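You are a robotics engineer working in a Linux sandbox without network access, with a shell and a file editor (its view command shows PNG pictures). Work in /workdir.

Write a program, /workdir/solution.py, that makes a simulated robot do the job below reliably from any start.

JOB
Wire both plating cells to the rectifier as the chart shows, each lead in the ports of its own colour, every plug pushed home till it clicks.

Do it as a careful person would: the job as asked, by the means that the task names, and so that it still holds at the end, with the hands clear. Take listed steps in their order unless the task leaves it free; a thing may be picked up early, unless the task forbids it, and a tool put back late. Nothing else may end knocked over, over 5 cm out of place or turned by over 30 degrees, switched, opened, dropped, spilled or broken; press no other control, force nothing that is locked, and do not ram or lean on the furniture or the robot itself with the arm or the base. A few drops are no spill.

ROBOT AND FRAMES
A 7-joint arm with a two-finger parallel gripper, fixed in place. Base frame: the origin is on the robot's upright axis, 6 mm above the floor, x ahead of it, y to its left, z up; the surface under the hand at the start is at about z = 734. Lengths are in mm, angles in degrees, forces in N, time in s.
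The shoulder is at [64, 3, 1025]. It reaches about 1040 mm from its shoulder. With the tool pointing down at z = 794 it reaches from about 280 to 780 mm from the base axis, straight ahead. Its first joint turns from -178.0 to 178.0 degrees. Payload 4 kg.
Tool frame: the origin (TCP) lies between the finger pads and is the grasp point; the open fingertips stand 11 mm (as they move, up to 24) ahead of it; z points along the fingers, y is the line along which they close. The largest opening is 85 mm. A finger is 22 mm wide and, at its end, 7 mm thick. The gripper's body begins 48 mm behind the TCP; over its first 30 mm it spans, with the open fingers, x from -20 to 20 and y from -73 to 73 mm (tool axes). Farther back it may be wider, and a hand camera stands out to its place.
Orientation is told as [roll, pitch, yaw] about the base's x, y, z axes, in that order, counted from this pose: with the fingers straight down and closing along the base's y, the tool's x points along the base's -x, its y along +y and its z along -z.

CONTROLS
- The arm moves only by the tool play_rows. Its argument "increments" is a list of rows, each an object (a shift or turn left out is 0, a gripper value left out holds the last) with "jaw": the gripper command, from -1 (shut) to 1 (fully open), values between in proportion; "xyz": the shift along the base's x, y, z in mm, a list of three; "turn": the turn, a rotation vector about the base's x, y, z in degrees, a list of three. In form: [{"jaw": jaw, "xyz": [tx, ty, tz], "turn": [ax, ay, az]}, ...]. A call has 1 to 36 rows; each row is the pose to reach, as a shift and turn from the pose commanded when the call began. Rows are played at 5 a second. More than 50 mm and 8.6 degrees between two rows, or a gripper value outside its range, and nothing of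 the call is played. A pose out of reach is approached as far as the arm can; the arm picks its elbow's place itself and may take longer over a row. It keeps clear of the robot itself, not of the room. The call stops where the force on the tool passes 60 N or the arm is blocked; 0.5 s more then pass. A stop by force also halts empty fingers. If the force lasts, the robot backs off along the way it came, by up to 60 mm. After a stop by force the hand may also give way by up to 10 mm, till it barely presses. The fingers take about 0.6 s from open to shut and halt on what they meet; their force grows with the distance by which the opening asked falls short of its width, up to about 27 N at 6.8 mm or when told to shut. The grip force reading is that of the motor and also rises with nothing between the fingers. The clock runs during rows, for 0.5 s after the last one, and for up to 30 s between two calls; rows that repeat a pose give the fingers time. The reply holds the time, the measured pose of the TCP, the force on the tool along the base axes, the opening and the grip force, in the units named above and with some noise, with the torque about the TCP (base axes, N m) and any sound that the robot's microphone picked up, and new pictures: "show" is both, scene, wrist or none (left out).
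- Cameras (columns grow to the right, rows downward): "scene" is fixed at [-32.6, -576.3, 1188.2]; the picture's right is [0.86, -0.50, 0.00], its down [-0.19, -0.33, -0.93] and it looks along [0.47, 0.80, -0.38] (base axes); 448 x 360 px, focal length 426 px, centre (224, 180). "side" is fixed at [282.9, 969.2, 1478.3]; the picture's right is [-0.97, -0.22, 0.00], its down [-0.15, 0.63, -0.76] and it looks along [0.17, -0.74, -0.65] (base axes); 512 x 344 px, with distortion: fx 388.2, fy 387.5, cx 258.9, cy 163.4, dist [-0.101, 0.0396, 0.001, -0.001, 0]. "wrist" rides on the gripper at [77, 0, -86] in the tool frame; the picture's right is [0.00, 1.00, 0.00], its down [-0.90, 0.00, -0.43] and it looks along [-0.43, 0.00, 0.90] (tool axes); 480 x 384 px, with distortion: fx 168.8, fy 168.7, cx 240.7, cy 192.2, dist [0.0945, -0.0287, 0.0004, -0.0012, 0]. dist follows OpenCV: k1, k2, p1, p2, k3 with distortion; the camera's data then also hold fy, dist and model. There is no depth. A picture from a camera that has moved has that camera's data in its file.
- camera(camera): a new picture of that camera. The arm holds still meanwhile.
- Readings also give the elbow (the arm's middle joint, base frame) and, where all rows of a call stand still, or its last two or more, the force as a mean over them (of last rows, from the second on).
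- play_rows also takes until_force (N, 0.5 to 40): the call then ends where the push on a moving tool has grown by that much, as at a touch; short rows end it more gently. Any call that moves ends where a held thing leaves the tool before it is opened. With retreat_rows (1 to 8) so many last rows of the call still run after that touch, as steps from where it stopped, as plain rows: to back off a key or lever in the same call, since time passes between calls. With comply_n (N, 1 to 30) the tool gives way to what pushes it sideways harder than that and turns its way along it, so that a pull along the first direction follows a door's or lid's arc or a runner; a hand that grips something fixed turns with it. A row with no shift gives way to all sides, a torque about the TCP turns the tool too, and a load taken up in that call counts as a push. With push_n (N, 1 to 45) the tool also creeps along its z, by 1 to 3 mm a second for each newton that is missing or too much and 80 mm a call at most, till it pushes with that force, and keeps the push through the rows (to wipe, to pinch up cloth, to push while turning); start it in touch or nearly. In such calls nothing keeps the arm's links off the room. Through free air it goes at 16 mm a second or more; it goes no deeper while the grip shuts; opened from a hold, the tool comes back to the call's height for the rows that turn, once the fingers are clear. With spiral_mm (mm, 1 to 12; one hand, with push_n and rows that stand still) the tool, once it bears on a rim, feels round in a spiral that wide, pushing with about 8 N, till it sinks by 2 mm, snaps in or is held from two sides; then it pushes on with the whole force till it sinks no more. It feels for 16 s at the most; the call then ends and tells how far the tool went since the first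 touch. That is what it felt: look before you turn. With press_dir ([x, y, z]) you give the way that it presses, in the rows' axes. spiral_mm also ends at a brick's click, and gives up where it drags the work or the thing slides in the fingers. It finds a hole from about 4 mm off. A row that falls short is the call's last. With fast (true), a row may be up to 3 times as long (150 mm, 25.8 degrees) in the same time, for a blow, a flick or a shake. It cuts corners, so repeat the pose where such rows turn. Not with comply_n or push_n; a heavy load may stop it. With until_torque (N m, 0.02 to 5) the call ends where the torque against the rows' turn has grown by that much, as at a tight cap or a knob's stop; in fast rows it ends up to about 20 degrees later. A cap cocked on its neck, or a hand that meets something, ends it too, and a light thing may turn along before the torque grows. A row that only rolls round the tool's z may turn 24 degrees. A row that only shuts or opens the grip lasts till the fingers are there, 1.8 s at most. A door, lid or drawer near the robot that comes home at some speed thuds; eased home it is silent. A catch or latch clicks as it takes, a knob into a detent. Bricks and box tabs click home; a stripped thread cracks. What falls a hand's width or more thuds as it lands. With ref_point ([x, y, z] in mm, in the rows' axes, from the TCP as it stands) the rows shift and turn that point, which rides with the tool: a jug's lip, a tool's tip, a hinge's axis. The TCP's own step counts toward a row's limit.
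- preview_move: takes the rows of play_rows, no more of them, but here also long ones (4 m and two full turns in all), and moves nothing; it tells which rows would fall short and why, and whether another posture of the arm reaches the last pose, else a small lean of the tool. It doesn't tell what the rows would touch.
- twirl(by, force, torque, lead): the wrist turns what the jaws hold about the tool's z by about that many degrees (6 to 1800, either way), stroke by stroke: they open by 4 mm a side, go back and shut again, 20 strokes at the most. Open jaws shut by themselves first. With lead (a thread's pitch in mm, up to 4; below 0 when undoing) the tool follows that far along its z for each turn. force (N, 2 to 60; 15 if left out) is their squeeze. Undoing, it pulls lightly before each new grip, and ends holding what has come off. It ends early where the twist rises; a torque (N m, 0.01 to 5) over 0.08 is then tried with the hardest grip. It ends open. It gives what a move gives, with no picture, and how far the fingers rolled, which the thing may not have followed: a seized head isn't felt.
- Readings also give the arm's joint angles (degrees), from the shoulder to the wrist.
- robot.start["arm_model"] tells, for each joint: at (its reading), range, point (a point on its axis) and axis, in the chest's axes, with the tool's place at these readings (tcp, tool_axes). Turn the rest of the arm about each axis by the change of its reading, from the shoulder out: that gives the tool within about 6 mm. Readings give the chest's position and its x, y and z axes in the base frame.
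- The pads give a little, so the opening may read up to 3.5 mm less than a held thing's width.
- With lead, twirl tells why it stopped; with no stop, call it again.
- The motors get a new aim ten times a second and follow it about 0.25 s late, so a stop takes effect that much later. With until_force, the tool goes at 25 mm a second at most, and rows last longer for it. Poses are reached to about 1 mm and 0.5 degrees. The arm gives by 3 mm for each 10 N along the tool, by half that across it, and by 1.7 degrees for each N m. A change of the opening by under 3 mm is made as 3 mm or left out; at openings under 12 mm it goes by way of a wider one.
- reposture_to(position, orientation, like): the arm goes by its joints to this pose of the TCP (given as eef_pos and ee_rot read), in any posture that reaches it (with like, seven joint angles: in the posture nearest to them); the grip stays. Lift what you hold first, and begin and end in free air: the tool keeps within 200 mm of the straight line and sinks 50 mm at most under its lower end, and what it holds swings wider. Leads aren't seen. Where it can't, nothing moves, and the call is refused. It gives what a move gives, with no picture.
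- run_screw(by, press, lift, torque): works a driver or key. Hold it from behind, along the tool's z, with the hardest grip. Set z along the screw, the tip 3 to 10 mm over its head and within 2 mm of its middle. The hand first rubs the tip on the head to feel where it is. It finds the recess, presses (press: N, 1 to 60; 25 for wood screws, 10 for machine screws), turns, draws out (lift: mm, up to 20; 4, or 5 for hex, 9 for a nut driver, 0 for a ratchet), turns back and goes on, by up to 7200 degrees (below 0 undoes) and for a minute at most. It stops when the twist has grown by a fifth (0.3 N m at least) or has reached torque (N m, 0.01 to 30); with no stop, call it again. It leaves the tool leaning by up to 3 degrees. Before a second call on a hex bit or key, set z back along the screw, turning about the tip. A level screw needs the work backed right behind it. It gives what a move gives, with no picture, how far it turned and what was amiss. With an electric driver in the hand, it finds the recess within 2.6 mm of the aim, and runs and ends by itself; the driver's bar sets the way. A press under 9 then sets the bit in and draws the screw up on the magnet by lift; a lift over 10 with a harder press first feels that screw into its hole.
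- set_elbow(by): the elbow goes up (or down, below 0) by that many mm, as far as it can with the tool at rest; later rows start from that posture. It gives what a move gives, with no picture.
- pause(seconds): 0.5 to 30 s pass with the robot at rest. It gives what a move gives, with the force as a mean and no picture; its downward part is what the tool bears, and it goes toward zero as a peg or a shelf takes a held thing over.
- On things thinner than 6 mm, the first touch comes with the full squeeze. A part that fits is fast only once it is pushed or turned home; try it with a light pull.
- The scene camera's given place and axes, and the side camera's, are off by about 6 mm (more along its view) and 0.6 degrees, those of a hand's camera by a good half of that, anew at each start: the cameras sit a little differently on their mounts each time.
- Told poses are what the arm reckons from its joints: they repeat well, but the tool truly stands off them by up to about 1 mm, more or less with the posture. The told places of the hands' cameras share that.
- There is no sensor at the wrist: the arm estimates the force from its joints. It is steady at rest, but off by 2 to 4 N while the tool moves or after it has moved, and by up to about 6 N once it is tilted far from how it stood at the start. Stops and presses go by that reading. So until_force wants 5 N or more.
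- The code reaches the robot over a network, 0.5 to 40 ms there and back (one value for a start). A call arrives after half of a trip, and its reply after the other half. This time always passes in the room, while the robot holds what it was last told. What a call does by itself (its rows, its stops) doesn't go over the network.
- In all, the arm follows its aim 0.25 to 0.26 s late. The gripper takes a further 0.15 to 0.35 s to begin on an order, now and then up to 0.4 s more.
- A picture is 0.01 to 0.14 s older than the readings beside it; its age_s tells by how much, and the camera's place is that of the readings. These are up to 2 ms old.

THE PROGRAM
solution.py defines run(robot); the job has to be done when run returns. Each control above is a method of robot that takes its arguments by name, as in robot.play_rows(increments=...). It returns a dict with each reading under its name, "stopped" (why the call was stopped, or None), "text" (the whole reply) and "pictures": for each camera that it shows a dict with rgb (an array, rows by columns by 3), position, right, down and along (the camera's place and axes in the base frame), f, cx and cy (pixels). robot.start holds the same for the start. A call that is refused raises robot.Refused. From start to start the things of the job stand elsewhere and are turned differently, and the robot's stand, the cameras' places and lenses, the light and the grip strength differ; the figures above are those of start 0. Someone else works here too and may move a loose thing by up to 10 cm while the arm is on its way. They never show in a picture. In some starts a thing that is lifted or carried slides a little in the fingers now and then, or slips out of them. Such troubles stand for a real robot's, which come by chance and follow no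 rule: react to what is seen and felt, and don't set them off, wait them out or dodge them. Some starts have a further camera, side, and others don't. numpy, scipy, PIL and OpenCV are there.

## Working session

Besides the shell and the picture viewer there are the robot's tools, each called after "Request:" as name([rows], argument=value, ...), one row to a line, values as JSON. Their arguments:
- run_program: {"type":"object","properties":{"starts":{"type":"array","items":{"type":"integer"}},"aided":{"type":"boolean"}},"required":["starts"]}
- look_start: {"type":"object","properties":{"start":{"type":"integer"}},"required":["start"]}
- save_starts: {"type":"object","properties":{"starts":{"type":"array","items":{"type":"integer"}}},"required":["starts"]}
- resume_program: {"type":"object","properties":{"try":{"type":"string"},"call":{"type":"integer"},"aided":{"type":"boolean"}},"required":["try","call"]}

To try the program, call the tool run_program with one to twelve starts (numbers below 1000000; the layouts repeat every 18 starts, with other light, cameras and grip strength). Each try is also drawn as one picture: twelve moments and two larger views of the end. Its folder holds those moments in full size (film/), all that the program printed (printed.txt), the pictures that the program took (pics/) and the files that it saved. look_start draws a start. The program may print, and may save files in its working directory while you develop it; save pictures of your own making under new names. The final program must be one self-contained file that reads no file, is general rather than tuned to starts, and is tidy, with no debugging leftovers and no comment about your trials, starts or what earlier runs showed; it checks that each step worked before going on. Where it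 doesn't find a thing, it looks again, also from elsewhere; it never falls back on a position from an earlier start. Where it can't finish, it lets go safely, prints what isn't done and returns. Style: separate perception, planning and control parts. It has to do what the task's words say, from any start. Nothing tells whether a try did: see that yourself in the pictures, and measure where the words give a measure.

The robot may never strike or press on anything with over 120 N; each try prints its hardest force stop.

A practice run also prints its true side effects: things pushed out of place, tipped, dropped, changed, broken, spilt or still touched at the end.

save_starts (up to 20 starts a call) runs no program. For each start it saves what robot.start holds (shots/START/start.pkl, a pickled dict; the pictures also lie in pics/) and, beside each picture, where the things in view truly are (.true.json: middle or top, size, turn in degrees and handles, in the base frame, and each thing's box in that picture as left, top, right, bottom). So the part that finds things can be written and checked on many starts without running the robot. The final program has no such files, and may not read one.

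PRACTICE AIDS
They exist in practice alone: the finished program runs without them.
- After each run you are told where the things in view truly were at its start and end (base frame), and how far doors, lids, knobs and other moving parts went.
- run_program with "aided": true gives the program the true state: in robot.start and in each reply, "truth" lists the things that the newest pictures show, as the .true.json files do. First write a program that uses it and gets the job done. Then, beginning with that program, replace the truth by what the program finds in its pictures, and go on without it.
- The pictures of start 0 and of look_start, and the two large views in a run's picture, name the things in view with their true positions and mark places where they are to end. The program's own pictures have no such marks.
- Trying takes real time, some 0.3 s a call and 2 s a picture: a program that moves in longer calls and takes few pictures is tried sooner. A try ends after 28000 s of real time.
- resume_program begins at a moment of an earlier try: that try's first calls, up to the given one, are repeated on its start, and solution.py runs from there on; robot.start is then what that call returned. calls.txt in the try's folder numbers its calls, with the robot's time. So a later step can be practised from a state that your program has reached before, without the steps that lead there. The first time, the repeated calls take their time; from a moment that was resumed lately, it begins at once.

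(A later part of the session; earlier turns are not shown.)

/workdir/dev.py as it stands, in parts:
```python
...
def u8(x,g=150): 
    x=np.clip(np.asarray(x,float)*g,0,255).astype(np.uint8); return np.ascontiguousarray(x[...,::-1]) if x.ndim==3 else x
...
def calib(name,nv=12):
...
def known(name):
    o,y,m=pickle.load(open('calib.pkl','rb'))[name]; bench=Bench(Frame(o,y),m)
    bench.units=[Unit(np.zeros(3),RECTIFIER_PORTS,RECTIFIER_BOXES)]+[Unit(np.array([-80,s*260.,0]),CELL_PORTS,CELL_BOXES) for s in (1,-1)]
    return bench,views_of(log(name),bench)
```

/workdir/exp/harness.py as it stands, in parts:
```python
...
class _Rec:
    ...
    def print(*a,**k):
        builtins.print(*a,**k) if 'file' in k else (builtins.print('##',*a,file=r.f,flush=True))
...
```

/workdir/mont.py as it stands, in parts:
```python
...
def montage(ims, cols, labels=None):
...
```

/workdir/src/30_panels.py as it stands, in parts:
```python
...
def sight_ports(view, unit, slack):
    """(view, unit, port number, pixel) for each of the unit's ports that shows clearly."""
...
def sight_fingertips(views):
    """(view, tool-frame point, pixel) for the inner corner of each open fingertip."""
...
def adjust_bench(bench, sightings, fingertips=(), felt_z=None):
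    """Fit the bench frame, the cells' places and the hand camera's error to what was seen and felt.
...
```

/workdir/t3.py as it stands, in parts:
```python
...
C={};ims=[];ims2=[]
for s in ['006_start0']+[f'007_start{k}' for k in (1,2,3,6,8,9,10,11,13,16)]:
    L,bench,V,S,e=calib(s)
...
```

```bash
cd /workdir && ls . src exp runs v | head -150 && cat src/00_head.py src/10_models.py
```

```text
.:
calib.pkl
dev.py
exp
mont.py
pics
runs
shots
solution.py
src
start0
t1.py
t2.py
t3.py
t4.py
util.py
v

exp:
base.py
e1.py
e2.py
e3.py
e4.py
harness.py

runs:
002_start0
003_start0
004_start0
005_start0
006_start0
007_start1
007_start10
007_start11
007_start13
007_start16
007_start2
007_start3
007_start4
007_start5
007_start6
007_start8
007_start9

src:
00_head.py
10_models.py
20_view.py
30_panels.py
60_arm.py

v:
a.png
all_scene0.png
all_scene1.png
all_side0.png
all_side1.png
all_wrist0.png
all_wrist1.png
b.png
grip.png
s0_scene.png
s0_side.png
s0_wrist.png
s1_scene.png
s1_side.png
s1_wrist.png
s2_scene.png
s2_side.png
s2_wrist.png
"""Wire both plating cells to the rectifier.

The chart joins each rectifier channel to the cell of the same metal, red port to
red port, black to black and yellow to yellow.  The program finds the panels and the
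leads with the hand camera, takes one plug at a time, pushes it in until it clicks,
and looks over the bench again before every next step.

Parts: models, perception, planning, control, the job.  Units: mm, degrees, N.
The bench frame has its origin on the bench top below the middle of the rectifier's
panel, with x into the panel, y to the left and z up.
"""
import itertools
from dataclasses import dataclass, field

import cv2
import numpy as np
from scipy import ndimage
from scipy.optimize import least_squares, minimize
from scipy.spatial.transform import Rotation


# ======================================================================================
# Models: sizes of the things and of the hand, and a little geometry
# ======================================================================================

COLOURS = ("red", "black", "yellow")
ROUGH_BENCH_Z = 740.0              # base frame; only to aim the first pictures

PORT_HEIGHT = 40.0
PORT_RADIUS = 12.0
RECTIFIER_PORTS = (-110.0, -70.0, -30.0, 30.0, 70.0, 110.0)
CELL_PORTS = (-44.0, 0.0, 44.0)
CELL_SEARCH_AT = (-80.0, 260.0)    # where beside the rectifier the search for a cell begins
# Boxes (low corner, high corner), from the foot of the panel's middle.
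RECTIFIER_BOXES = (((0, -135, 0), (120, 135, 116)),)
CELL_BOXES = (((0, -74, 0), (112, 74, 71)), ((24, -66, 0), (112, 66, 137)),
              ((45, -66, 0), (118, 66, 174)), ((42, -92, 0), (70, 92, 4)))

# A plug's frame: origin in the middle of its body, x towards the pin.
PLUG_HALF_LENGTH = 19.0
PLUG_HALF_WIDTH = 7.0
PIN_TIP = 37.0
PLUG_TAIL = -31.0                  # end of the sleeve, where the cord comes out
PIN_TRAVEL = 17.0                  # from touching the panel to clicked home
CORD_LENGTH = 380.0

TOOL_DOWN = np.diag([-1.0, 1.0, -1.0])
CAMERA_IN_TOOL = np.array([77.0, 0.0, -86.0])
CAMERA_LEAN = 25.5                 # between the hand camera's axis and the fingers
FINGER_REACH = 24.3                # fingertips ahead of the TCP when nearly shut
OPEN_FINGERTIP = (11.0, 0.0, 7.5)  # the corner that the camera sees; y counts from half the opening
FINGER_HALF_WIDTH = 11.0
FINGER_THICKNESS = 7.5
WRIST_BEHIND_TCP = 309.5
FULL_OPENING = 85.0
UP = np.array([0.0, 0.0, 1.0])


def wrap(angle):
    return (angle + 180.0) % 360.0 - 180.0


def ahead(yaw):
    """Level unit vector(s) of a heading."""
    yaw = np.radians(yaw)
    return np.stack([np.cos(yaw), np.sin(yaw), np.zeros_like(yaw)], axis=-1)


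def bearing(vector):
    return float(np.degrees(np.arctan2(vector[1], vector[0])))


def about_z(yaw):
    return Rotation.from_euler("z", yaw, degrees=True).as_matrix()


def grid(xs, ys, zs):
    """All combinations of the coordinates, without the axes that hold only one value."""
    return np.stack(np.meshgrid(xs, ys, zs, indexing="ij"), axis=-1).squeeze().astype(float)


def corners(low, high):
    return np.array(list(itertools.product(*zip(low, high))), float)


@dataclass
class Frame:
    """An upright frame within another one."""
    origin: np.ndarray
    yaw: float = 0.0

    def outward(self, points):
        return np.asarray(points, float) @ about_z(self.yaw).T + self.origin

    def inward(self, points):
        return (np.asarray(points, float) - self.origin) @ about_z(self.yaw)


@dataclass
class Pose:
    """The hand: its TCP, its heading, and how far the fingers lean forward from straight down."""
    tcp: np.ndarray
    yaw: float = 0.0
    lean: float = 0.0

    @classmethod
    def with_camera_at(cls, place, yaw, lean):
        return cls(np.asarray(place, float) - cls(UP, yaw, lean).axes @ CAMERA_IN_TOOL, yaw, lean)

    @classmethod
    def looking_at(cls, target, distance, yaw, lean):
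        slant = np.radians(lean + CAMERA_LEAN)
        sight = np.sin(slant) * ahead(yaw) - np.cos(slant) * UP
        return cls.with_camera_at(target - distance * sight, yaw, lean)

    @property
    def axes(self):
        return Rotation.from_euler("yz", [-self.lean, self.yaw], degrees=True).as_matrix() @ TOOL_DOWN

    def shifted(self, by):
        return Pose(self.tcp + by, self.yaw, self.lean)

    def at_height(self, z):
        return self.shifted((z - self.tcp[2]) * UP)

    def towards(self, other, part):
        return Pose(self.tcp + part * (other.tcp - self.tcp), self.yaw + part * (other.yaw - self.yaw),
                    self.lean + part * (other.lean - self.lean))

    def steps_to(self, other, shift, turn):
        """Evenly spaced poses up to the other one, no farther apart than the shift and turn."""
        count = max(np.linalg.norm(other.tcp - self.tcp) / shift,
                    np.hypot(other.yaw - self.yaw, other.lean - self.lean) / turn, 1.0)
        count = int(np.ceil(count))
        return [self.towards(other, (k + 1) / count) for k in range(count)]


@dataclass(eq=False)
class Port:
    place: np.ndarray
    colour: str
    metal: str
    unit: str
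    wired: bool = False

    def __str__(self):
        return f"{self.colour} port of the {self.metal} {self.unit}"

    @property
    def seat(self):
        """Frame of a plug that is home in this port."""
        return Frame(self.place - (PIN_TIP - PIN_TRAVEL) * ahead(0.0))


@dataclass(eq=False)
class Unit:
    """The rectifier or a cell, placed by the foot of its panel's middle."""
    foot: np.ndarray
    offsets: tuple
    shape: tuple

    @property
    def port_places(self):
        return self.foot + grid([0.0], self.offsets, [PORT_HEIGHT])

    @property
    def boxes(self):
        return [(self.foot + low, self.foot + high) for low, high in self.shape]


@dataclass
class Bench:
    """What is known of the work place."""
    frame: Frame                                                       # within the base frame
    mount: np.ndarray = field(default_factory=lambda: np.zeros(6))     # the hand camera's error
    units: list = field(default_factory=list)
    ports: list = field(default_factory=list)

    @property
    def boxes(self):
        return [box for unit in self.units for box in unit.boxes]


@dataclass(eq=False)
class Plug:
    """One end of a lead: loose on the bench, or home in a port."""
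    colour: str
    frame: Frame
    score: float = 1.0
    port: Port = None
    partner: "Plug" = None
    cord: np.ndarray = None        # points along the cord, from this plug on

    @property
    def place(self):
        return self.frame.origin

    @property
    def tail(self):
        return self.frame.outward([PLUG_TAIL, 0.0, 0.0])


class Trouble(Exception):
    """A step did not work."""
```

```bash
cd /workdir && cat src/20_view.py src/30_panels.py src/60_arm.py
```

```text
# ======================================================================================
# Perception
# ======================================================================================

class View:
    """A picture of the hand camera, white-balanced, that can be read at bench-frame points."""

    def __init__(self, picture, bench, tool, opening):
        self.picture, self.bench, self.tool, self.opening = picture, bench, tool, opening
        rgb = picture["rgb"].astype(np.float32)
        upper = rgb[:rgb.shape[0] // 2].reshape(-1, 3) + 1.0
        tint = np.median(upper / upper.mean(axis=1, keepdims=True), axis=0)
        self.rgb = rgb / (tint * np.median(upper))
        self.told_axes = np.array([picture["right"], picture["down"], picture["along"]], float)
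        self.free = self._beside_hand()

    @property
    def place(self):
        told = np.asarray(self.picture["position"], float)
        return self.bench.frame.inward(told + self.bench.mount[:3] @ self.told_axes)

    def project(self, points):
        error = Rotation.from_rotvec(self.bench.mount[3:], degrees=True).as_matrix()
        axes = error @ self.told_axes @ about_z(self.bench.frame.yaw)
        return self._lens((np.asarray(points, float) - self.place) @ axes.T)

    def from_tool(self, points):
        tcp, axes = self.tool
        return self.bench.frame.inward(tcp + np.asarray(points, float) @ axes.T)

    def project_from_tool(self, points):
        return self.project(self.from_tool(points))

    def _lens(self, points):
        camera = self.picture
        depth = np.maximum(points[..., 2], 1e-3)
        x, y = points[..., 0] / depth, points[..., 1] / depth
        shrink = 2.0 / np.maximum(np.hypot(x, y), 2.0)     # the lens model holds only near the picture
        x, y = x * shrink, y * shrink
        k1, k2, p1, p2, k3 = camera.get("dist", np.zeros(5))
        r2 = x * x + y * y
        gain = 1.0 + r2 * (k1 + r2 * (k2 + r2 * k3))
        u = x * gain + 2 * p1 * x * y + p2 * (r2 + 2 * x * x)
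        v = y * gain + 2 * p2 * x * y + p1 * (r2 + 2 * y * y)
        grow = 1.0 / np.maximum(shrink, 0.05)
        return np.stack([camera["f"] * u * grow + camera["cx"] - 0.5,
                         camera.get("fy", camera["f"]) * v * grow + camera["cy"] - 0.5], axis=-1)

    def _beside_hand(self):
        """Mask of the pixels that the hand itself does not cover."""
        free = np.ones(self.rgb.shape[:2], np.float32)
        gap, tip = self.opening / 2, FINGER_REACH - 13.3 * (self.opening / FULL_OPENING) ** 2.7
        parts = [corners((-14, gap - 4, tip - 40), (13, gap + 12, tip + 2)),
                 np.vstack([corners((-16, gap - 4, tip - 45), (17, gap + 22, tip - 30)),
                            corners((-20, gap + 20, tip - 56), (17, gap + 36, tip - 44)),
                            corners((-22, 2, -80), (21, 74, -68))]),
                 corners((-22, 0, -80), (22, 30, -58))]
        for part, side in itertools.product(parts, (1, -1)):
            blank_out(free, self.project_from_tool(part * [1, side, 1]))
        return free

    def beside(self, boxes, margin):
        """Mask of the pixels that neither the hand nor the boxes cover."""
        free = self.free.copy()
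        for low, high in boxes:
            spans = [np.linspace(a - margin, b + margin, 5) for a, b in zip(low, high)]
            blank_out(free, self.project(grid(*spans)))
        return free

    def read(self, points, *images):
        """Values of each image at a two-dimensional array of points."""
        pixels = self.project(points).astype(np.float32)
        return [cv2.remap(image, pixels, None, cv2.INTER_LINEAR) for image in images]


def blank_out(mask, pixels):
    cv2.fillConvexPoly(mask, cv2.convexHull(pixels.reshape(-1, 2).round().astype(np.int32)), 0.0)


def ramp(values, low, high):
    return np.clip((values - low) / (high - low), 0.0, 1.0).astype(np.float32)


def hues(rgb):
    """How red, how yellow and how blue the colours are, each from 0 to 1."""
    r, g, b = np.moveaxis(rgb, -1, 0)
    top = rgb.max(axis=-1) + 0.08
    red = ramp((r - g) / top, 0.12, 0.42) * ramp((r - 2 * g + b) / top, 0.0, 0.12)
    yellow = ramp((g - b) / top, 0.10, 0.40) * ramp((r - b) / top, 0.05, 0.2)
    blue = ramp((b - r) / top, 0.10, 0.22)
    return red, yellow, blue


def turned_grid(reach, yaw, step=1.0):
    """Coordinates along and across a heading, for a square filter kernel."""
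    span = np.arange(-reach, reach + step / 2, step)
    return np.moveaxis(Frame(np.zeros(3), yaw).inward(grid(span, span, [0.0]))[..., :2], -1, 0)


def mean_over(image, region):
    """For each cell, the image's mean over the region laid around it."""
    kernel = region.astype(np.float32)
    return cv2.filter2D(image, -1, kernel / kernel.sum(), borderType=cv2.BORDER_CONSTANT)


# ---- The rectifier, the cells and their ports ----------------------------------------

def find_rectifier(view):
    """Rough frame of the rectifier's panel, from its blue top; None if it is not in view."""
    step, (depth, half_width, height) = 5.0, RECTIFIER_BOXES[0][1]
    span = np.arange(-1000.0, 1000.0, step)
    plane = grid(span, span, [height])
    rgb, seen = view.read(plane, cv2.blur(view.rgb, (3, 3)), view.free)
    blue = hues(rgb)[2] * seen
    best_score, best = 0.55, None
    for yaw in np.arange(0.0, 180.0, 1.5):
        along, across = np.abs(turned_grid(190, yaw, step))
        top = (along < depth / 2) & (across < half_width)
        around = (along < depth / 2 + 25) & (across < half_width + 25) & ~top
        score = mean_over(blue, top) - 1.5 * mean_over(blue, around)
        if score.max() > best_score:
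            best_score, best = score.max(), (plane.reshape(-1, 3)[score.argmax()] * [1, 1, 0], yaw)
    if best is None:
        return None
    middle, yaw = best
    if ahead(yaw) @ (middle - view.place) < 0:
        yaw -= 180.0
    return Frame(middle - depth / 2 * ahead(yaw), yaw)


def panel_print(view, seen, points):
    """A panel seen from straight ahead, in 1 mm cells: its colours and how strongly it is printed on."""
    rgb, shown = view.read(points, view.rgb, seen)
    paleness = cv2.GaussianBlur(rgb.min(axis=-1), (0, 0), 0.7)
    blank = cv2.morphologyEx(paleness, cv2.MORPH_CLOSE, np.ones((35, 35), np.uint8))
    return rgb, (1.0 - paleness / (blank + 1e-3)) * shown


def find_port_row(view, seen, unit, slack):
    """Rough places of a row of discs that is spaced like the unit's ports, or None."""
    reach = max(unit.offsets) + slack + 25
    ys, zs = np.arange(-reach, reach + 1), PORT_HEIGHT + np.arange(-slack - 20, slack + 21)
    radius = np.hypot(*turned_grid(18, 0.0))
    sight = unit.foot + PORT_HEIGHT * UP - view.place

    def at_ports(image):
        return np.array([ndimage.shift(image, (-offset, 0), order=0) for offset in unit.offsets])

    best_score, best = 0.5, None
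    for depth in np.arange(-slack, slack + 1, 10.0):
        points = unit.foot + grid([0.0], ys, zs) + depth * sight / np.linalg.norm(sight)
        rgb, ink = panel_print(view, seen, points)
        ink = ramp(ink, 0.15, 0.5)
        disc = mean_over(ink, radius < PORT_RADIUS - 1) - mean_over(ink, abs(radius - PORT_RADIUS - 3.5) < 2)
        score = at_ports(0.6 * ndimage.maximum_filter(disc, 7) + 0.4 * disc).mean(axis=0)
        for hue in hues(rgb)[:2]:
            score *= at_ports(mean_over(hue, radius < PORT_RADIUS - 2)).max(axis=0) > 0.5
        if score.max() > best_score:
            middle = points.reshape(-1, 3)[score.argmax()]
            near = [np.abs(points - middle - [0, offset, 0]).max(axis=-1) < 7 for offset in unit.offsets]
            best_score, best = score.max(), [points[cells][disc[cells].argmax()] for cells in near if cells.any()]
    return best if best and len(best) == len(unit.offsets) else None


def fit_disc(view, place, seen):
    """Middle of the port's disc near a place, within the panel's plane; None unless it shows clearly."""
    turns = np.radians(np.arange(0, 360, 10))
    spokes = np.stack([0 * turns, np.cos(turns), np.sin(turns)], axis=-1)
    paleness, radius = view.rgb.min(axis=-1), PORT_RADIUS
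    for slack in (6.0, 4.0, 3.5):
        radii = radius + np.arange(-slack, slack + 0.1, 0.25)
        values, shown = view.read(place + spokes[:, None] * radii[:, None], paleness, seen)
        if shown.min() < 0.99:
            return None
        rise = np.maximum(np.diff(ndimage.gaussian_filter1d(values, 2.0, axis=1), axis=1), 0.0) ** 3
        edge = rise @ (radii[1:] - 0.125) / (rise.sum(axis=1) + 1e-12)
        terms = np.column_stack([np.ones(len(spokes)), spokes[:, 1:]])
        fit = least_squares(lambda x: terms @ x - edge, [radius, 0, 0], loss="cauchy", f_scale=0.3)
        radius, place = fit.x[0], place + [0.0, *fit.x[1:]]
        if abs(radius - PORT_RADIUS) > 2.5:
            return None
    contrast = np.median(values[:, 0]) / (np.median(values[:, -1]) + 1e-3)
    return place if np.quantile(np.abs(fit.fun), 0.85) < 0.8 and contrast < 0.75 else None


def sight_ports(view, unit, slack):
    """(view, unit, port number, pixel) for each of the unit's ports that shows clearly."""
    sight = unit.foot + PORT_HEIGHT * UP - view.place
    distance = np.linalg.norm(sight)
    if distance > 420 or sight[0] < 0.35 * distance:
        return []
    seen = view.beside([box for other in view.bench.units if other is not unit for box in other.boxes], 2.0)
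    places = find_port_row(view, seen, unit, slack) if slack else list(unit.port_places)
    discs = [fit_disc(view, place, seen) for place in places or []]
    return [(view, unit, k, view.project(disc)) for k, disc in enumerate(discs) if disc is not None]


def sight_fingertips(views):
    """(view, tool-frame point, pixel) for the inner corner of each open fingertip."""
    view = views[0]
    still = np.median([other.rgb.mean(axis=-1) for other in views], axis=0)
    span = np.arange(-12.0, 12.1, 0.2)

    def edge(points):
        profile = view.read(view.from_tool(points), still)[0].mean(axis=0)
        steepest = np.diff(profile)[14:-14].argmax() + 14
        part = profile[steepest - 14:steepest + 15]
        return np.interp((part[0] + part[-1]) / 2, np.maximum.accumulate(part), span[steepest - 14:steepest + 15])

    found = []
    for side in (1, -1):
        corner = np.array([OPEN_FINGERTIP[0], side * (view.opening / 2 + OPEN_FINGERTIP[1]), OPEN_FINGERTIP[2]])
        x, y, z = corner
        for _ in range(2):
            x += edge(grid(x + span, y + side * np.arange(2.0, 4.6, 0.5), [z]).swapaxes(0, 1))
            y -= side * edge(grid(x - np.arange(3.0, 9.0), y - side * span, [z]))
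        found.append((view, corner, view.project_from_tool([x, y, z])))
    return found


def adjust_bench(bench, sightings, fingertips=(), felt_z=None):
    """Fit the bench frame, the cells' places and the hand camera's error to what was seen and felt.

    Returns the typical miss in pixels.
    """
    cells = bench.units[1:]
    start = np.concatenate([bench.mount, bench.frame.origin, [bench.frame.yaw], *[c.foot[:2] for c in cells]])
    by_view = [(view, list(group)) for view, group in itertools.groupby(sightings, lambda s: s[0])]

    def misses(x):
        bench.mount, bench.frame = x[:6].copy(), Frame(x[6:9].copy(), x[9])
        for cell, foot in zip(cells, x[10:].reshape(-1, 2)):
            cell.foot = np.array([*foot, 0.0])
        places = {unit: unit.port_places for unit in bench.units}
        pixels = [view.project([places[unit][k] for _, unit, k, _ in group]) - [s[3] for s in group]
                  for view, group in by_view]
        priors = [x[:3] / 12.0, x[3:6] / 1.2, (x[6:] - start[6:]) / 100.0]
        priors += 4 * [view.project_from_tool(point) - pixel for view, point, pixel in fingertips]
        if felt_z is not None:
            priors.append(np.full(16, x[8] - felt_z) / 2.0)
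        return np.concatenate([np.concatenate(pixels).ravel(), *priors])

    fit = least_squares(misses, start, loss="soft_l1", f_scale=0.3)
    return float(np.median(np.hypot(*misses(fit.x)[:2 * len(sightings)].reshape(-1, 2).T)))


# ======================================================================================
# Control
# ======================================================================================

class Arm:
    """Moves the hand through bench-frame poses and keeps the latest readings."""

    ROWS_PER_CALL = 36

    def __init__(self, robot, bench):
        self.robot, self.bench = robot, bench
        self.shoulder_in_base = np.add(robot.start["chest position"], robot.start["arm_model"]["point"][1])
        self.sounds = []
        self._note(robot.start)
        self._aim_at_measured()

    def _note(self, reply):
        self.reply = reply
        if reply.get("heard"):
            self.sounds.append(str(reply["heard"]))

    def _measured(self):
        turn = Rotation.from_euler("xyz", self.reply["ee_rot"], degrees=True).as_matrix()
        return np.array(self.reply["eef_pos"], float), turn @ TOOL_DOWN

    def _aim_at_measured(self):
        self.aim = self._measured()

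    def _in_base(self, pose):
        return self.bench.frame.outward(pose.tcp), about_z(self.bench.frame.yaw) @ pose.axes

    def _in_bench(self, tcp, axes):
        turn = Rotation.from_matrix(about_z(-self.bench.frame.yaw) @ axes @ TOOL_DOWN)
        _, pitch, yaw = turn.as_euler("xyz", degrees=True)
        return Pose(self.bench.frame.inward(tcp), yaw, -pitch)

    @property
    def pose(self):
        return self._in_bench(*self._measured())

    @property
    def aimed_pose(self):
        return self._in_bench(*self.aim)

    @property
    def shoulder(self):
        return self.bench.frame.inward(self.shoulder_in_base)

    @property
    def force(self):
        return np.array(self.reply["contact_force"], float) @ about_z(self.bench.frame.yaw)

    @property
    def opening(self):
        return float(self.reply["width"])

    def look(self):
        picture = self.robot.camera(camera="wrist")["pictures"]["wrist"]
        return View(picture, self.bench, self._measured(), self.opening)

    def _rows(self, poses, opening=None):
        rows = []
        for tcp, axes in map(self._in_base, poses):
            turn = Rotation.from_matrix(axes @ self.aim[1].T).as_rotvec(degrees=True)
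            rows.append({"xyz": (tcp - self.aim[0]).tolist(), "turn": turn.tolist()})
            if opening is not None:
                rows[-1]["jaw"] = 2.0 * opening / FULL_OPENING - 1.0
        return rows

    def _spaced(self, waypoints, step):
        stops = [self.aimed_pose, *waypoints]
        return [pose for a, b in zip(stops, stops[1:]) for pose in a.steps_to(b, step, 7.0)]

    def play(self, waypoints, step=35.0, opening=None, dwell=0, **options):
        """Go through the waypoints; False if the arm stopped or fell short on the way."""
        poses = self._spaced(waypoints, step) + [waypoints[-1]] * dwell
        for first in range(0, len(poses), self.ROWS_PER_CALL):
            part = poses[first:first + self.ROWS_PER_CALL]
            self._note(self.robot.play_rows(increments=self._rows(part, opening), **options))
            if self.reply["stopped"] or "out of reach" in self.reply["text"] or "push_n" in options:
                self._aim_at_measured()
                return False
            self.aim = self._in_base(part[-1])
        return True

    def move(self, *waypoints, **options):
        if not self.play(waypoints, **options):
            raise Trouble(f"the arm did not get through: {self.reply['stopped'] or 'out of reach'}")

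    def take_posture(self, pose, like):
        tcp, axes = self._in_base(pose)
        angles = Rotation.from_matrix(axes @ TOOL_DOWN).as_euler("xyz", degrees=True)
        try:
            self._note(self.robot.reposture_to(position=tcp.tolist(), orientation=angles.tolist(), like=like))
        except self.robot.Refused:
            return False
        self._aim_at_measured()
        return not self.reply["stopped"]
```

```bash
cd /workdir && cat exp/e4.py exp/harness.py dev.py mont.py
```

```text
def vp(arm,target,d,yaw,lean):
    for l in sorted(np.arange(-20,45,2.5),key=lambda l:abs(l-lean)):
        p=Pose.looking_at(np.array(target,float),d,yaw,l)
        if 275<np.linalg.norm(p.tcp-WRIST_BEHIND_TCP*p.axes[:,2]-arm.shoulder)<690: return p
    print('NO VIEW',target); return arm.aimed_pose
def run(robot):
    np.set_printoptions(precision=2,suppress=True,linewidth=150)
    bench=Bench(Frame(ROUGH_BENCH_Z*UP)); arm=Arm(robot,bench)
    az=22.
    print(arm.take_posture(Pose(arm.shoulder*[1,1,0]+390*ahead(az)+340*UP,az,10),[az-40,40,-80,90,-130,-80,-40]))
    arm.move(Pose(arm.shoulder*[1,1,0]+470*ahead(az)+340*UP,az,25))
    f=find_rectifier(arm.look()); print(f)
    bench.frame=Frame(bench.frame.outward(f.origin),f.yaw)
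    bench.units=[Unit(np.zeros(3),RECTIFIER_PORTS,RECTIFIER_BOXES)]+[Unit(np.array([-80,s*260.,0]),CELL_PORTS,CELL_BOXES) for s in (1,-1)]
    S=[];views=[]
    for u in bench.units:
        for d,yaw,lean in ((260,0,22),(250,35,15),(240,-35,25),(205,0,25)):
            ok=arm.play([vp(arm,u.foot+40*UP,d,yaw,lean)])
            v=arm.look(); views.append(v); s=sight_ports(v,u,40); S+=s
            print(ok,len(s),adjust_bench(bench,S),bench.mount,bench.frame,[c.foot for c in bench.units[1:]])
    for x,ys in ((-225,(-330,-110,110,330)),(-350,(300,0,-300))):
        for y in ys:
            arm.play([vp(arm,[x+138,y,0],321,0,0)]); arm.look()
    T=[t for t in robot.log[-5][2]['truth'] if 'plug' in t['name']]
    T=[t for t in T if 'black' in t['name']]+[t for t in T if 'black' not in t['name']][::3]
    for t in T:
        c=bench.frame.inward(t['centre']); 
        arm.play([vp(arm,[min(c[0]-55,-230 if abs(c[1])>80 else -160)+109,c[1],0],215,0,5)],opening=26); arm.look()
    arm.play([Pose(np.array([-170,0,120.]),0,10),Pose(np.array([-35,0,60.]),0,25)],opening=14); arm.look()
    arm.play([Pose(np.array([-35,0,40.]),0,25)]);
    arm.play([Pose(np.array([-35,0,10.]),0,25)],step=2,until_force=6); print('touch',arm.pose.tcp[2]-26.67)


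# ---- development harness (not part of the final program) ----
import pickle as _pk, time as _tm
class _Rec:
    def __init__(s, robot):
        s._r=robot; s.start=robot.start; s.Refused=robot.Refused; s.log=[('start',{},robot.start)]; s.f=open('trace.txt','w')
    def __getattr__(s, name):
        def call(**kw):
            try: rep=getattr(s._r,name)(**kw)
            except s.Refused as e:
                s.log.append((name,kw,('refused',str(e)))); print(len(s.log)-1,name,'REFUSED',e,file=s.f); raise
            s.log.append((name,kw,rep))
            if 'eef_pos' in rep:
                extra={k:v for k,v in rep.items() if k not in('t','eef_pos','ee_rot','contact_force','ft_torque','width','grasp_force','joint angles','elbow','chest position','chest axes','pictures','text','truth','arm_model','stopped','mean force') and not k.startswith(('joints allow','stopped in'))}
                print(len(s.log)-1,rep['t'],{k:v for k,v in kw.items() if k not in('increments','press_dir','position','orientation','like')} or '',rep['eef_pos'],rep['ee_rot'],'F',rep['contact_force'],'w',rep['width'],rep['grasp_force'],'q',[round(x) for x in rep['joint angles']],(rep['stopped'] or '')[:50],extra or '',file=s.f,flush=True)
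            else: print(len(s.log)-1,name,rep['text'][:150],file=s.f,flush=True)
            return rep
        return call
_run=run
def run(robot):
    global print
    import builtins
    r=_Rec(robot); t0=_tm.time()
    def print(*a,**k):
        builtins.print(*a,**k) if 'file' in k else (builtins.print('##',*a,file=r.f,flush=True))
    try: _run(r)
    finally:
        _pk.dump(r.log,open('log.pkl','wb')); builtins.print('real',round(_tm.time()-t0),'cpu',round(_tm.process_time()))
import glob, pickle, json, sys, cv2, numpy as np, time
from mont import montage
np.set_printoptions(precision=2,suppress=True,linewidth=170)
for _f in sorted(glob.glob('/workdir/src/*.py')): exec(compile(open(_f).read(),_f,'exec'),globals())
def log(name): return pickle.load(open(glob.glob(f'/workdir/runs/{name}/log.pkl')[0],'rb'))
def views_of(L,bench):
    out=[];w=85;last=None
    for i,(n,kw,r) in enumerate(L):
        if isinstance(r,tuple): continue
        if 'width' in r: w=r['width'];last=r
        if n=='camera' and 'wrist' in r['pictures']:
            v=View(r['pictures']['wrist'],bench,(np.array(last['eef_pos']),Rotation.from_euler('xyz',last['ee_rot'],degrees=True).as_matrix()@TOOL_DOWN),w); v.call=i; v.truth=r.get('truth'); v.reply=last; out.append(v)
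    return out
def u8(x,g=150): 
    x=np.clip(np.asarray(x,float)*g,0,255).astype(np.uint8); return np.ascontiguousarray(x[...,::-1]) if x.ndim==3 else x
def big(x,k): return cv2.resize(x,None,fx=k,fy=k,interpolation=cv2.INTER_CUBIC)
def calib(name,nv=12):
    L=log(name); bench=Bench(Frame(ROUGH_BENCH_Z*UP)); V=views_of(L,bench)
    f=find_rectifier(V[0]); bench.frame=Frame(bench.frame.outward(f.origin),f.yaw)
    bench.units=[Unit(np.zeros(3),RECTIFIER_PORTS,RECTIFIER_BOXES)]+[Unit(np.array([-80,s*260.,0]),CELL_PORTS,CELL_BOXES) for s in (1,-1)]
    S=[]
    for i,v in enumerate(V[1:1+nv]):
        S+=sight_ports(v,bench.units[i//4],40 if i%4==0 else 10)
        if S: adjust_bench(bench,S)
    S=[s for v in V[1:1+nv] for u in bench.units for s in sight_ports(v,u,0)]
    return L,bench,V,S,adjust_bench(bench,S)

def known(name):
    o,y,m=pickle.load(open('calib.pkl','rb'))[name]; bench=Bench(Frame(o,y),m)
    bench.units=[Unit(np.zeros(3),RECTIFIER_PORTS,RECTIFIER_BOXES)]+[Unit(np.array([-80,s*260.,0]),CELL_PORTS,CELL_BOXES) for s in (1,-1)]
    return bench,views_of(log(name),bench)
import cv2, pickle, numpy as np
def montage(ims, cols, labels=None):
    h=max(i.shape[0] for i in ims); w=max(i.shape[1] for i in ims)
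    rows=(len(ims)+cols-1)//cols
    out=np.zeros((rows*h,cols*w,3),np.uint8)
    for k,i in enumerate(ims):
        if i.ndim==2: i=np.dstack([i]*3)
        r,c=divmod(k,cols); out[r*h:r*h+i.shape[0],c*w:c*w+i.shape[1]]=i
        if labels is not None: cv2.putText(out,str(labels[k]),(c*w+4,r*h+16),0,0.55,(0,255,0),2)
    return out
```

```bash
cd /workdir && sed -i 's/^OPEN_FINGERTIP = (11.0, 0.0, 7.5) /OPEN_FINGERTIP = (11.0, -1.8, 7.2) /' src/10_models.py && grep -n OPEN_FINGERTIP src/10_models.py && cat > t1.py <<'E'
from dev import *
out={}
for name in ['006_start0']+[f'007_start{k}' for k in (1,2,3,4,5,6,8,9,10,11,13,16)]:
    try:
        L,bench,V,S,res=calib(name)
        ft=sight_fingertips([v for v in V[:13] if v.opening>84])
        res=adjust_bench(bench,S,ft)
        T=[t for v in V for t in (v.truth or []) if 'plug' in t['name']]
        tz=np.median([t['centre'][2] for t in T])-7
        print(name,len(V),len(S),round(res,2),bench.mount,bench.frame,[c.foot for c in bench.units[1:]],'dz',round(bench.frame.origin[2]-tz,2))
        res=adjust_bench(bench,S,ft,tz)
        S=[s for v in V[1:13] for u in bench.units for s in sight_ports(v,u,0)]
        res=adjust_bench(bench,S,ft,tz)
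        print('   ',len(S),round(res,2),bench.mount,bench.frame,[c.foot for c in bench.units[1:]])
        out[name]=(bench.frame.origin,bench.frame.yaw,bench.mount)
    except Exception as e: print(name,'ERR',repr(e))
pickle.dump(out,open('calib.pkl','wb'))
E
python t1.py
```

```text
31:OPEN_FINGERTIP = (11.0, -1.8, 7.2)  # the corner that the camera sees; y counts from half the opening
006_start0 27 68 0.33 [ 2.53  0.72 -2.2  -0.44  0.21  0.23] Frame(origin=array([641.76, 240.07, 734.91]), yaw=np.float64(0.15525280623941276)) [array([-80.14, 260.32,   0.  ]), array([ -79.8, -260.1,    0. ])] dz 0.91
    68 0.36 [ 2.59  1.11 -1.78 -0.62  0.22  0.24] Frame(origin=array([641.93, 240.05, 734.22]), yaw=np.float64(0.15669941179193922)) [array([-80.15, 260.35,   0.  ]), array([ -79.77, -260.1 ,    0.  ])]
007_start1 27 65 0.13 [ 0.79 -0.69  3.17  0.46 -0.21 -0.21] Frame(origin=array([545.48, 473.95, 743.11]), yaw=np.float64(35.06878546982002)) [array([-80.23, 260.31,   0.  ]), array([ -79.98, -259.86,    0.  ])] dz 0.11
    66 0.14 [ 0.8  -0.67  3.19  0.45 -0.21 -0.21] Frame(origin=array([545.51, 473.95, 743.04]), yaw=np.float64(35.070869854422526)) [array([-80.22, 260.32,   0.  ]), array([ -79.99, -259.85,    0.  ])]
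007_start2 27 68 0.27 [-1.46  0.24  1.55 -0.38 -0.12  0.07] Frame(origin=array([674.99, 194.01, 735.91]), yaw=np.float64(4.102594833529405)) [array([-80.3 , 260.04,   0.  ]), array([ -79.85, -259.92,    0.  ])] dz -0.09
    67 0.26 [-1.42  0.26  1.55 -0.38 -0.11  0.07] Frame(origin=array([674.95, 193.98, 735.96]), yaw=np.float64(4.115262777719937)) [array([-80.22, 260.05,   0.  ]), array([ -79.9 , -259.89,    0.  ])]
007_start3 27 73 0.2 [ 0.73 -1.1  -1.68  0.31  0.6   0.22] Frame(origin=array([652.75,  31.8 , 742.91]), yaw=np.float64(-8.494624309080281)) [array([-80.1 , 260.29,   0.  ]), array([ -79.83, -259.75,    0.  ])] dz -0.09
    74 0.21 [ 0.71 -1.16 -1.68  0.34  0.59  0.22] Frame(origin=array([652.77,  31.84, 743.  ]), yaw=np.float64(-8.473423128462757)) [array([-80.02, 260.29,   0.  ]), array([ -80.08, -259.8 ,    0.  ])]
007_start4 2 9 0.04 [2.12 1.95 1.92 0.   0.1  0.1 ] Frame(origin=array([644.72, 300.7 , 733.31]), yaw=np.float64(13.27404674038239)) [array([-79.99, 260.33,   0.  ]), array([ -79.69, -260.21,    0.  ])] dz 0.31
    9 0.05 [ 2.08  2.15  1.9  -0.1   0.08  0.1 ] Frame(origin=array([644.58, 300.72, 733.01]), yaw=np.float64(13.26996530763117)) [array([-79.94, 260.63,   0.  ]), array([ -79.57, -260.48,    0.  ])]
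007_start5 2 8 0.05 [-0.26  1.21 -4.21 -0.04  0.19 -0.4 ] Frame(origin=array([473.5 , 549.44, 734.08]), yaw=np.float64(39.76102225874651)) [array([-80., 260.,   0.]), array([ -80.17, -260.  ,    0.  ])] dz 0.08
    8 0.05 [-0.27  1.26 -4.21 -0.06  0.19 -0.4 ] Frame(origin=array([473.47, 549.43, 734.  ]), yaw=np.float64(39.763876447546295)) [array([-80., 260.,   0.]), array([ -80.16, -260.06,    0.  ])]
007_start6 27 65 0.19 [ 0.95 -4.28  7.14 -0.03  0.25 -0.18] Frame(origin=array([640.16,  63.03, 730.39]), yaw=np.float64(-1.1633678123262994)) [array([-79.9 , 260.11,   0.  ]), array([ -79.88, -259.88,    0.  ])] dz 0.39
    65 0.21 [ 0.98 -4.12  7.21 -0.11  0.26 -0.18] Frame(origin=array([640.19,  62.98, 730.11]), yaw=np.float64(-1.1724086031696805)) [array([-79.92, 260.12,   0.  ]), array([ -79.78, -259.83,    0.  ])]
007_start8 27 68 0.19 [ 0.76 -0.02  4.41  0.01  0.2  -0.08] Frame(origin=array([631.28, 130.73, 732.79]), yaw=np.float64(-2.3067621619561276)) [array([-80.16, 260.12,   0.  ]), array([ -79.96, -259.89,    0.  ])] dz -0.21
    68 0.18 [ 0.76 -0.07  4.34  0.04  0.2  -0.08] Frame(origin=array([631.26, 130.74, 732.92]), yaw=np.float64(-2.3062032967639916)) [array([-80.16, 260.11,   0.  ]), array([ -79.96, -259.88,    0.  ])]
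007_start9 27 67 0.12 [ 0.14 -1.4   0.86 -0.18  0.21  0.  ] Frame(origin=array([506.84, 414.13, 740.63]), yaw=np.float64(31.095371695841788)) [array([-80.08, 260.12,   0.  ]), array([ -80.03, -260.06,    0.  ])] dz -0.37
    68 0.13 [ 0.12 -1.53  0.75 -0.12  0.2   0.  ] Frame(origin=array([506.79, 414.14, 740.86]), yaw=np.float64(31.091853354902423)) [array([-80.12, 260.11,   0.  ]), array([ -80.04, -260.07,    0.  ])]
007_start10 27 66 0.24 [-0.36 -0.14 -1.58  0.26  0.13  0.03] Frame(origin=array([521.89, 516.24, 747.84]), yaw=np.float64(36.370586051805226)) [array([-79.98, 260.26,   0.  ]), array([ -79.82, -259.89,    0.  ])] dz -0.16
    67 0.26 [-0.34 -0.23 -1.66  0.3   0.14  0.04] Frame(origin=array([521.92, 516.2 , 747.96]), yaw=np.float64(36.37618391225842)) [array([-79.99, 260.29,   0.  ]), array([ -79.86, -259.88,    0.  ])]
007_start11 27 70 0.31 [-2.75  3.6   3.15 -0.04  0.13  0.07] Frame(origin=array([494.76, 530.69, 735.01]), yaw=np.float64(38.776002187825284)) [array([-79.71, 259.95,   0.  ]), array([ -80.2 , -260.35,    0.  ])] dz -0.99
    70 0.33 [-2.67  3.27  2.78  0.12  0.14  0.07] Frame(origin=array([494.6 , 530.61, 735.71]), yaw=np.float64(38.73638619674655)) [array([-80.16, 260.04,   0.  ]), array([ -80.11, -260.39,    0.  ])]
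007_start13 27 67 0.32 [-0.89 -4.4   1.24  0.07 -0.02 -0.24] Frame(origin=array([659.81, 152.27, 735.31]), yaw=np.float64(6.7652173367069)) [array([-80.03, 260.4 ,   0.  ]), array([ -79.58, -260.21,    0.  ])] dz 0.31
    67 0.33 [-0.76 -4.38  1.28  0.05  0.04 -0.25] Frame(origin=array([660.08, 152.13, 735.08]), yaw=np.float64(6.784956698986247)) [array([-80.04, 260.47,   0.  ]), array([ -79.77, -260.12,    0.  ])]
007_start16 27 68 0.14 [ 1.28  0.41 -2.32 -0.23  0.17  0.41] Frame(origin=array([568.42, 424.89, 742.  ]), yaw=np.float64(32.47073085388369)) [array([-79.84, 259.94,   0.  ]), array([ -80.01, -259.82,    0.  ])] dz -0.0
    68 0.14 [ 1.28  0.41 -2.33 -0.23  0.17  0.41] Frame(origin=array([568.42, 424.89, 742.  ]), yaw=np.float64(32.469737215111536)) [array([-79.85, 259.94,   0.  ]), array([ -80.  , -259.82,    0.  ])]
```

```bash
cd /workdir && cat > t2.py <<'E'
from dev import *
ims=[]
for name in ['006_start0','007_start3']:
    bench,V=known(name)
    ims+= [u8(v.rgb) for v in V[13:17]]+[u8(v.rgb) for v in (V[18],V[20])]
cv2.imwrite('v/a.png',montage(ims,4))
E
python t2.py
```

```text
(no output)
```

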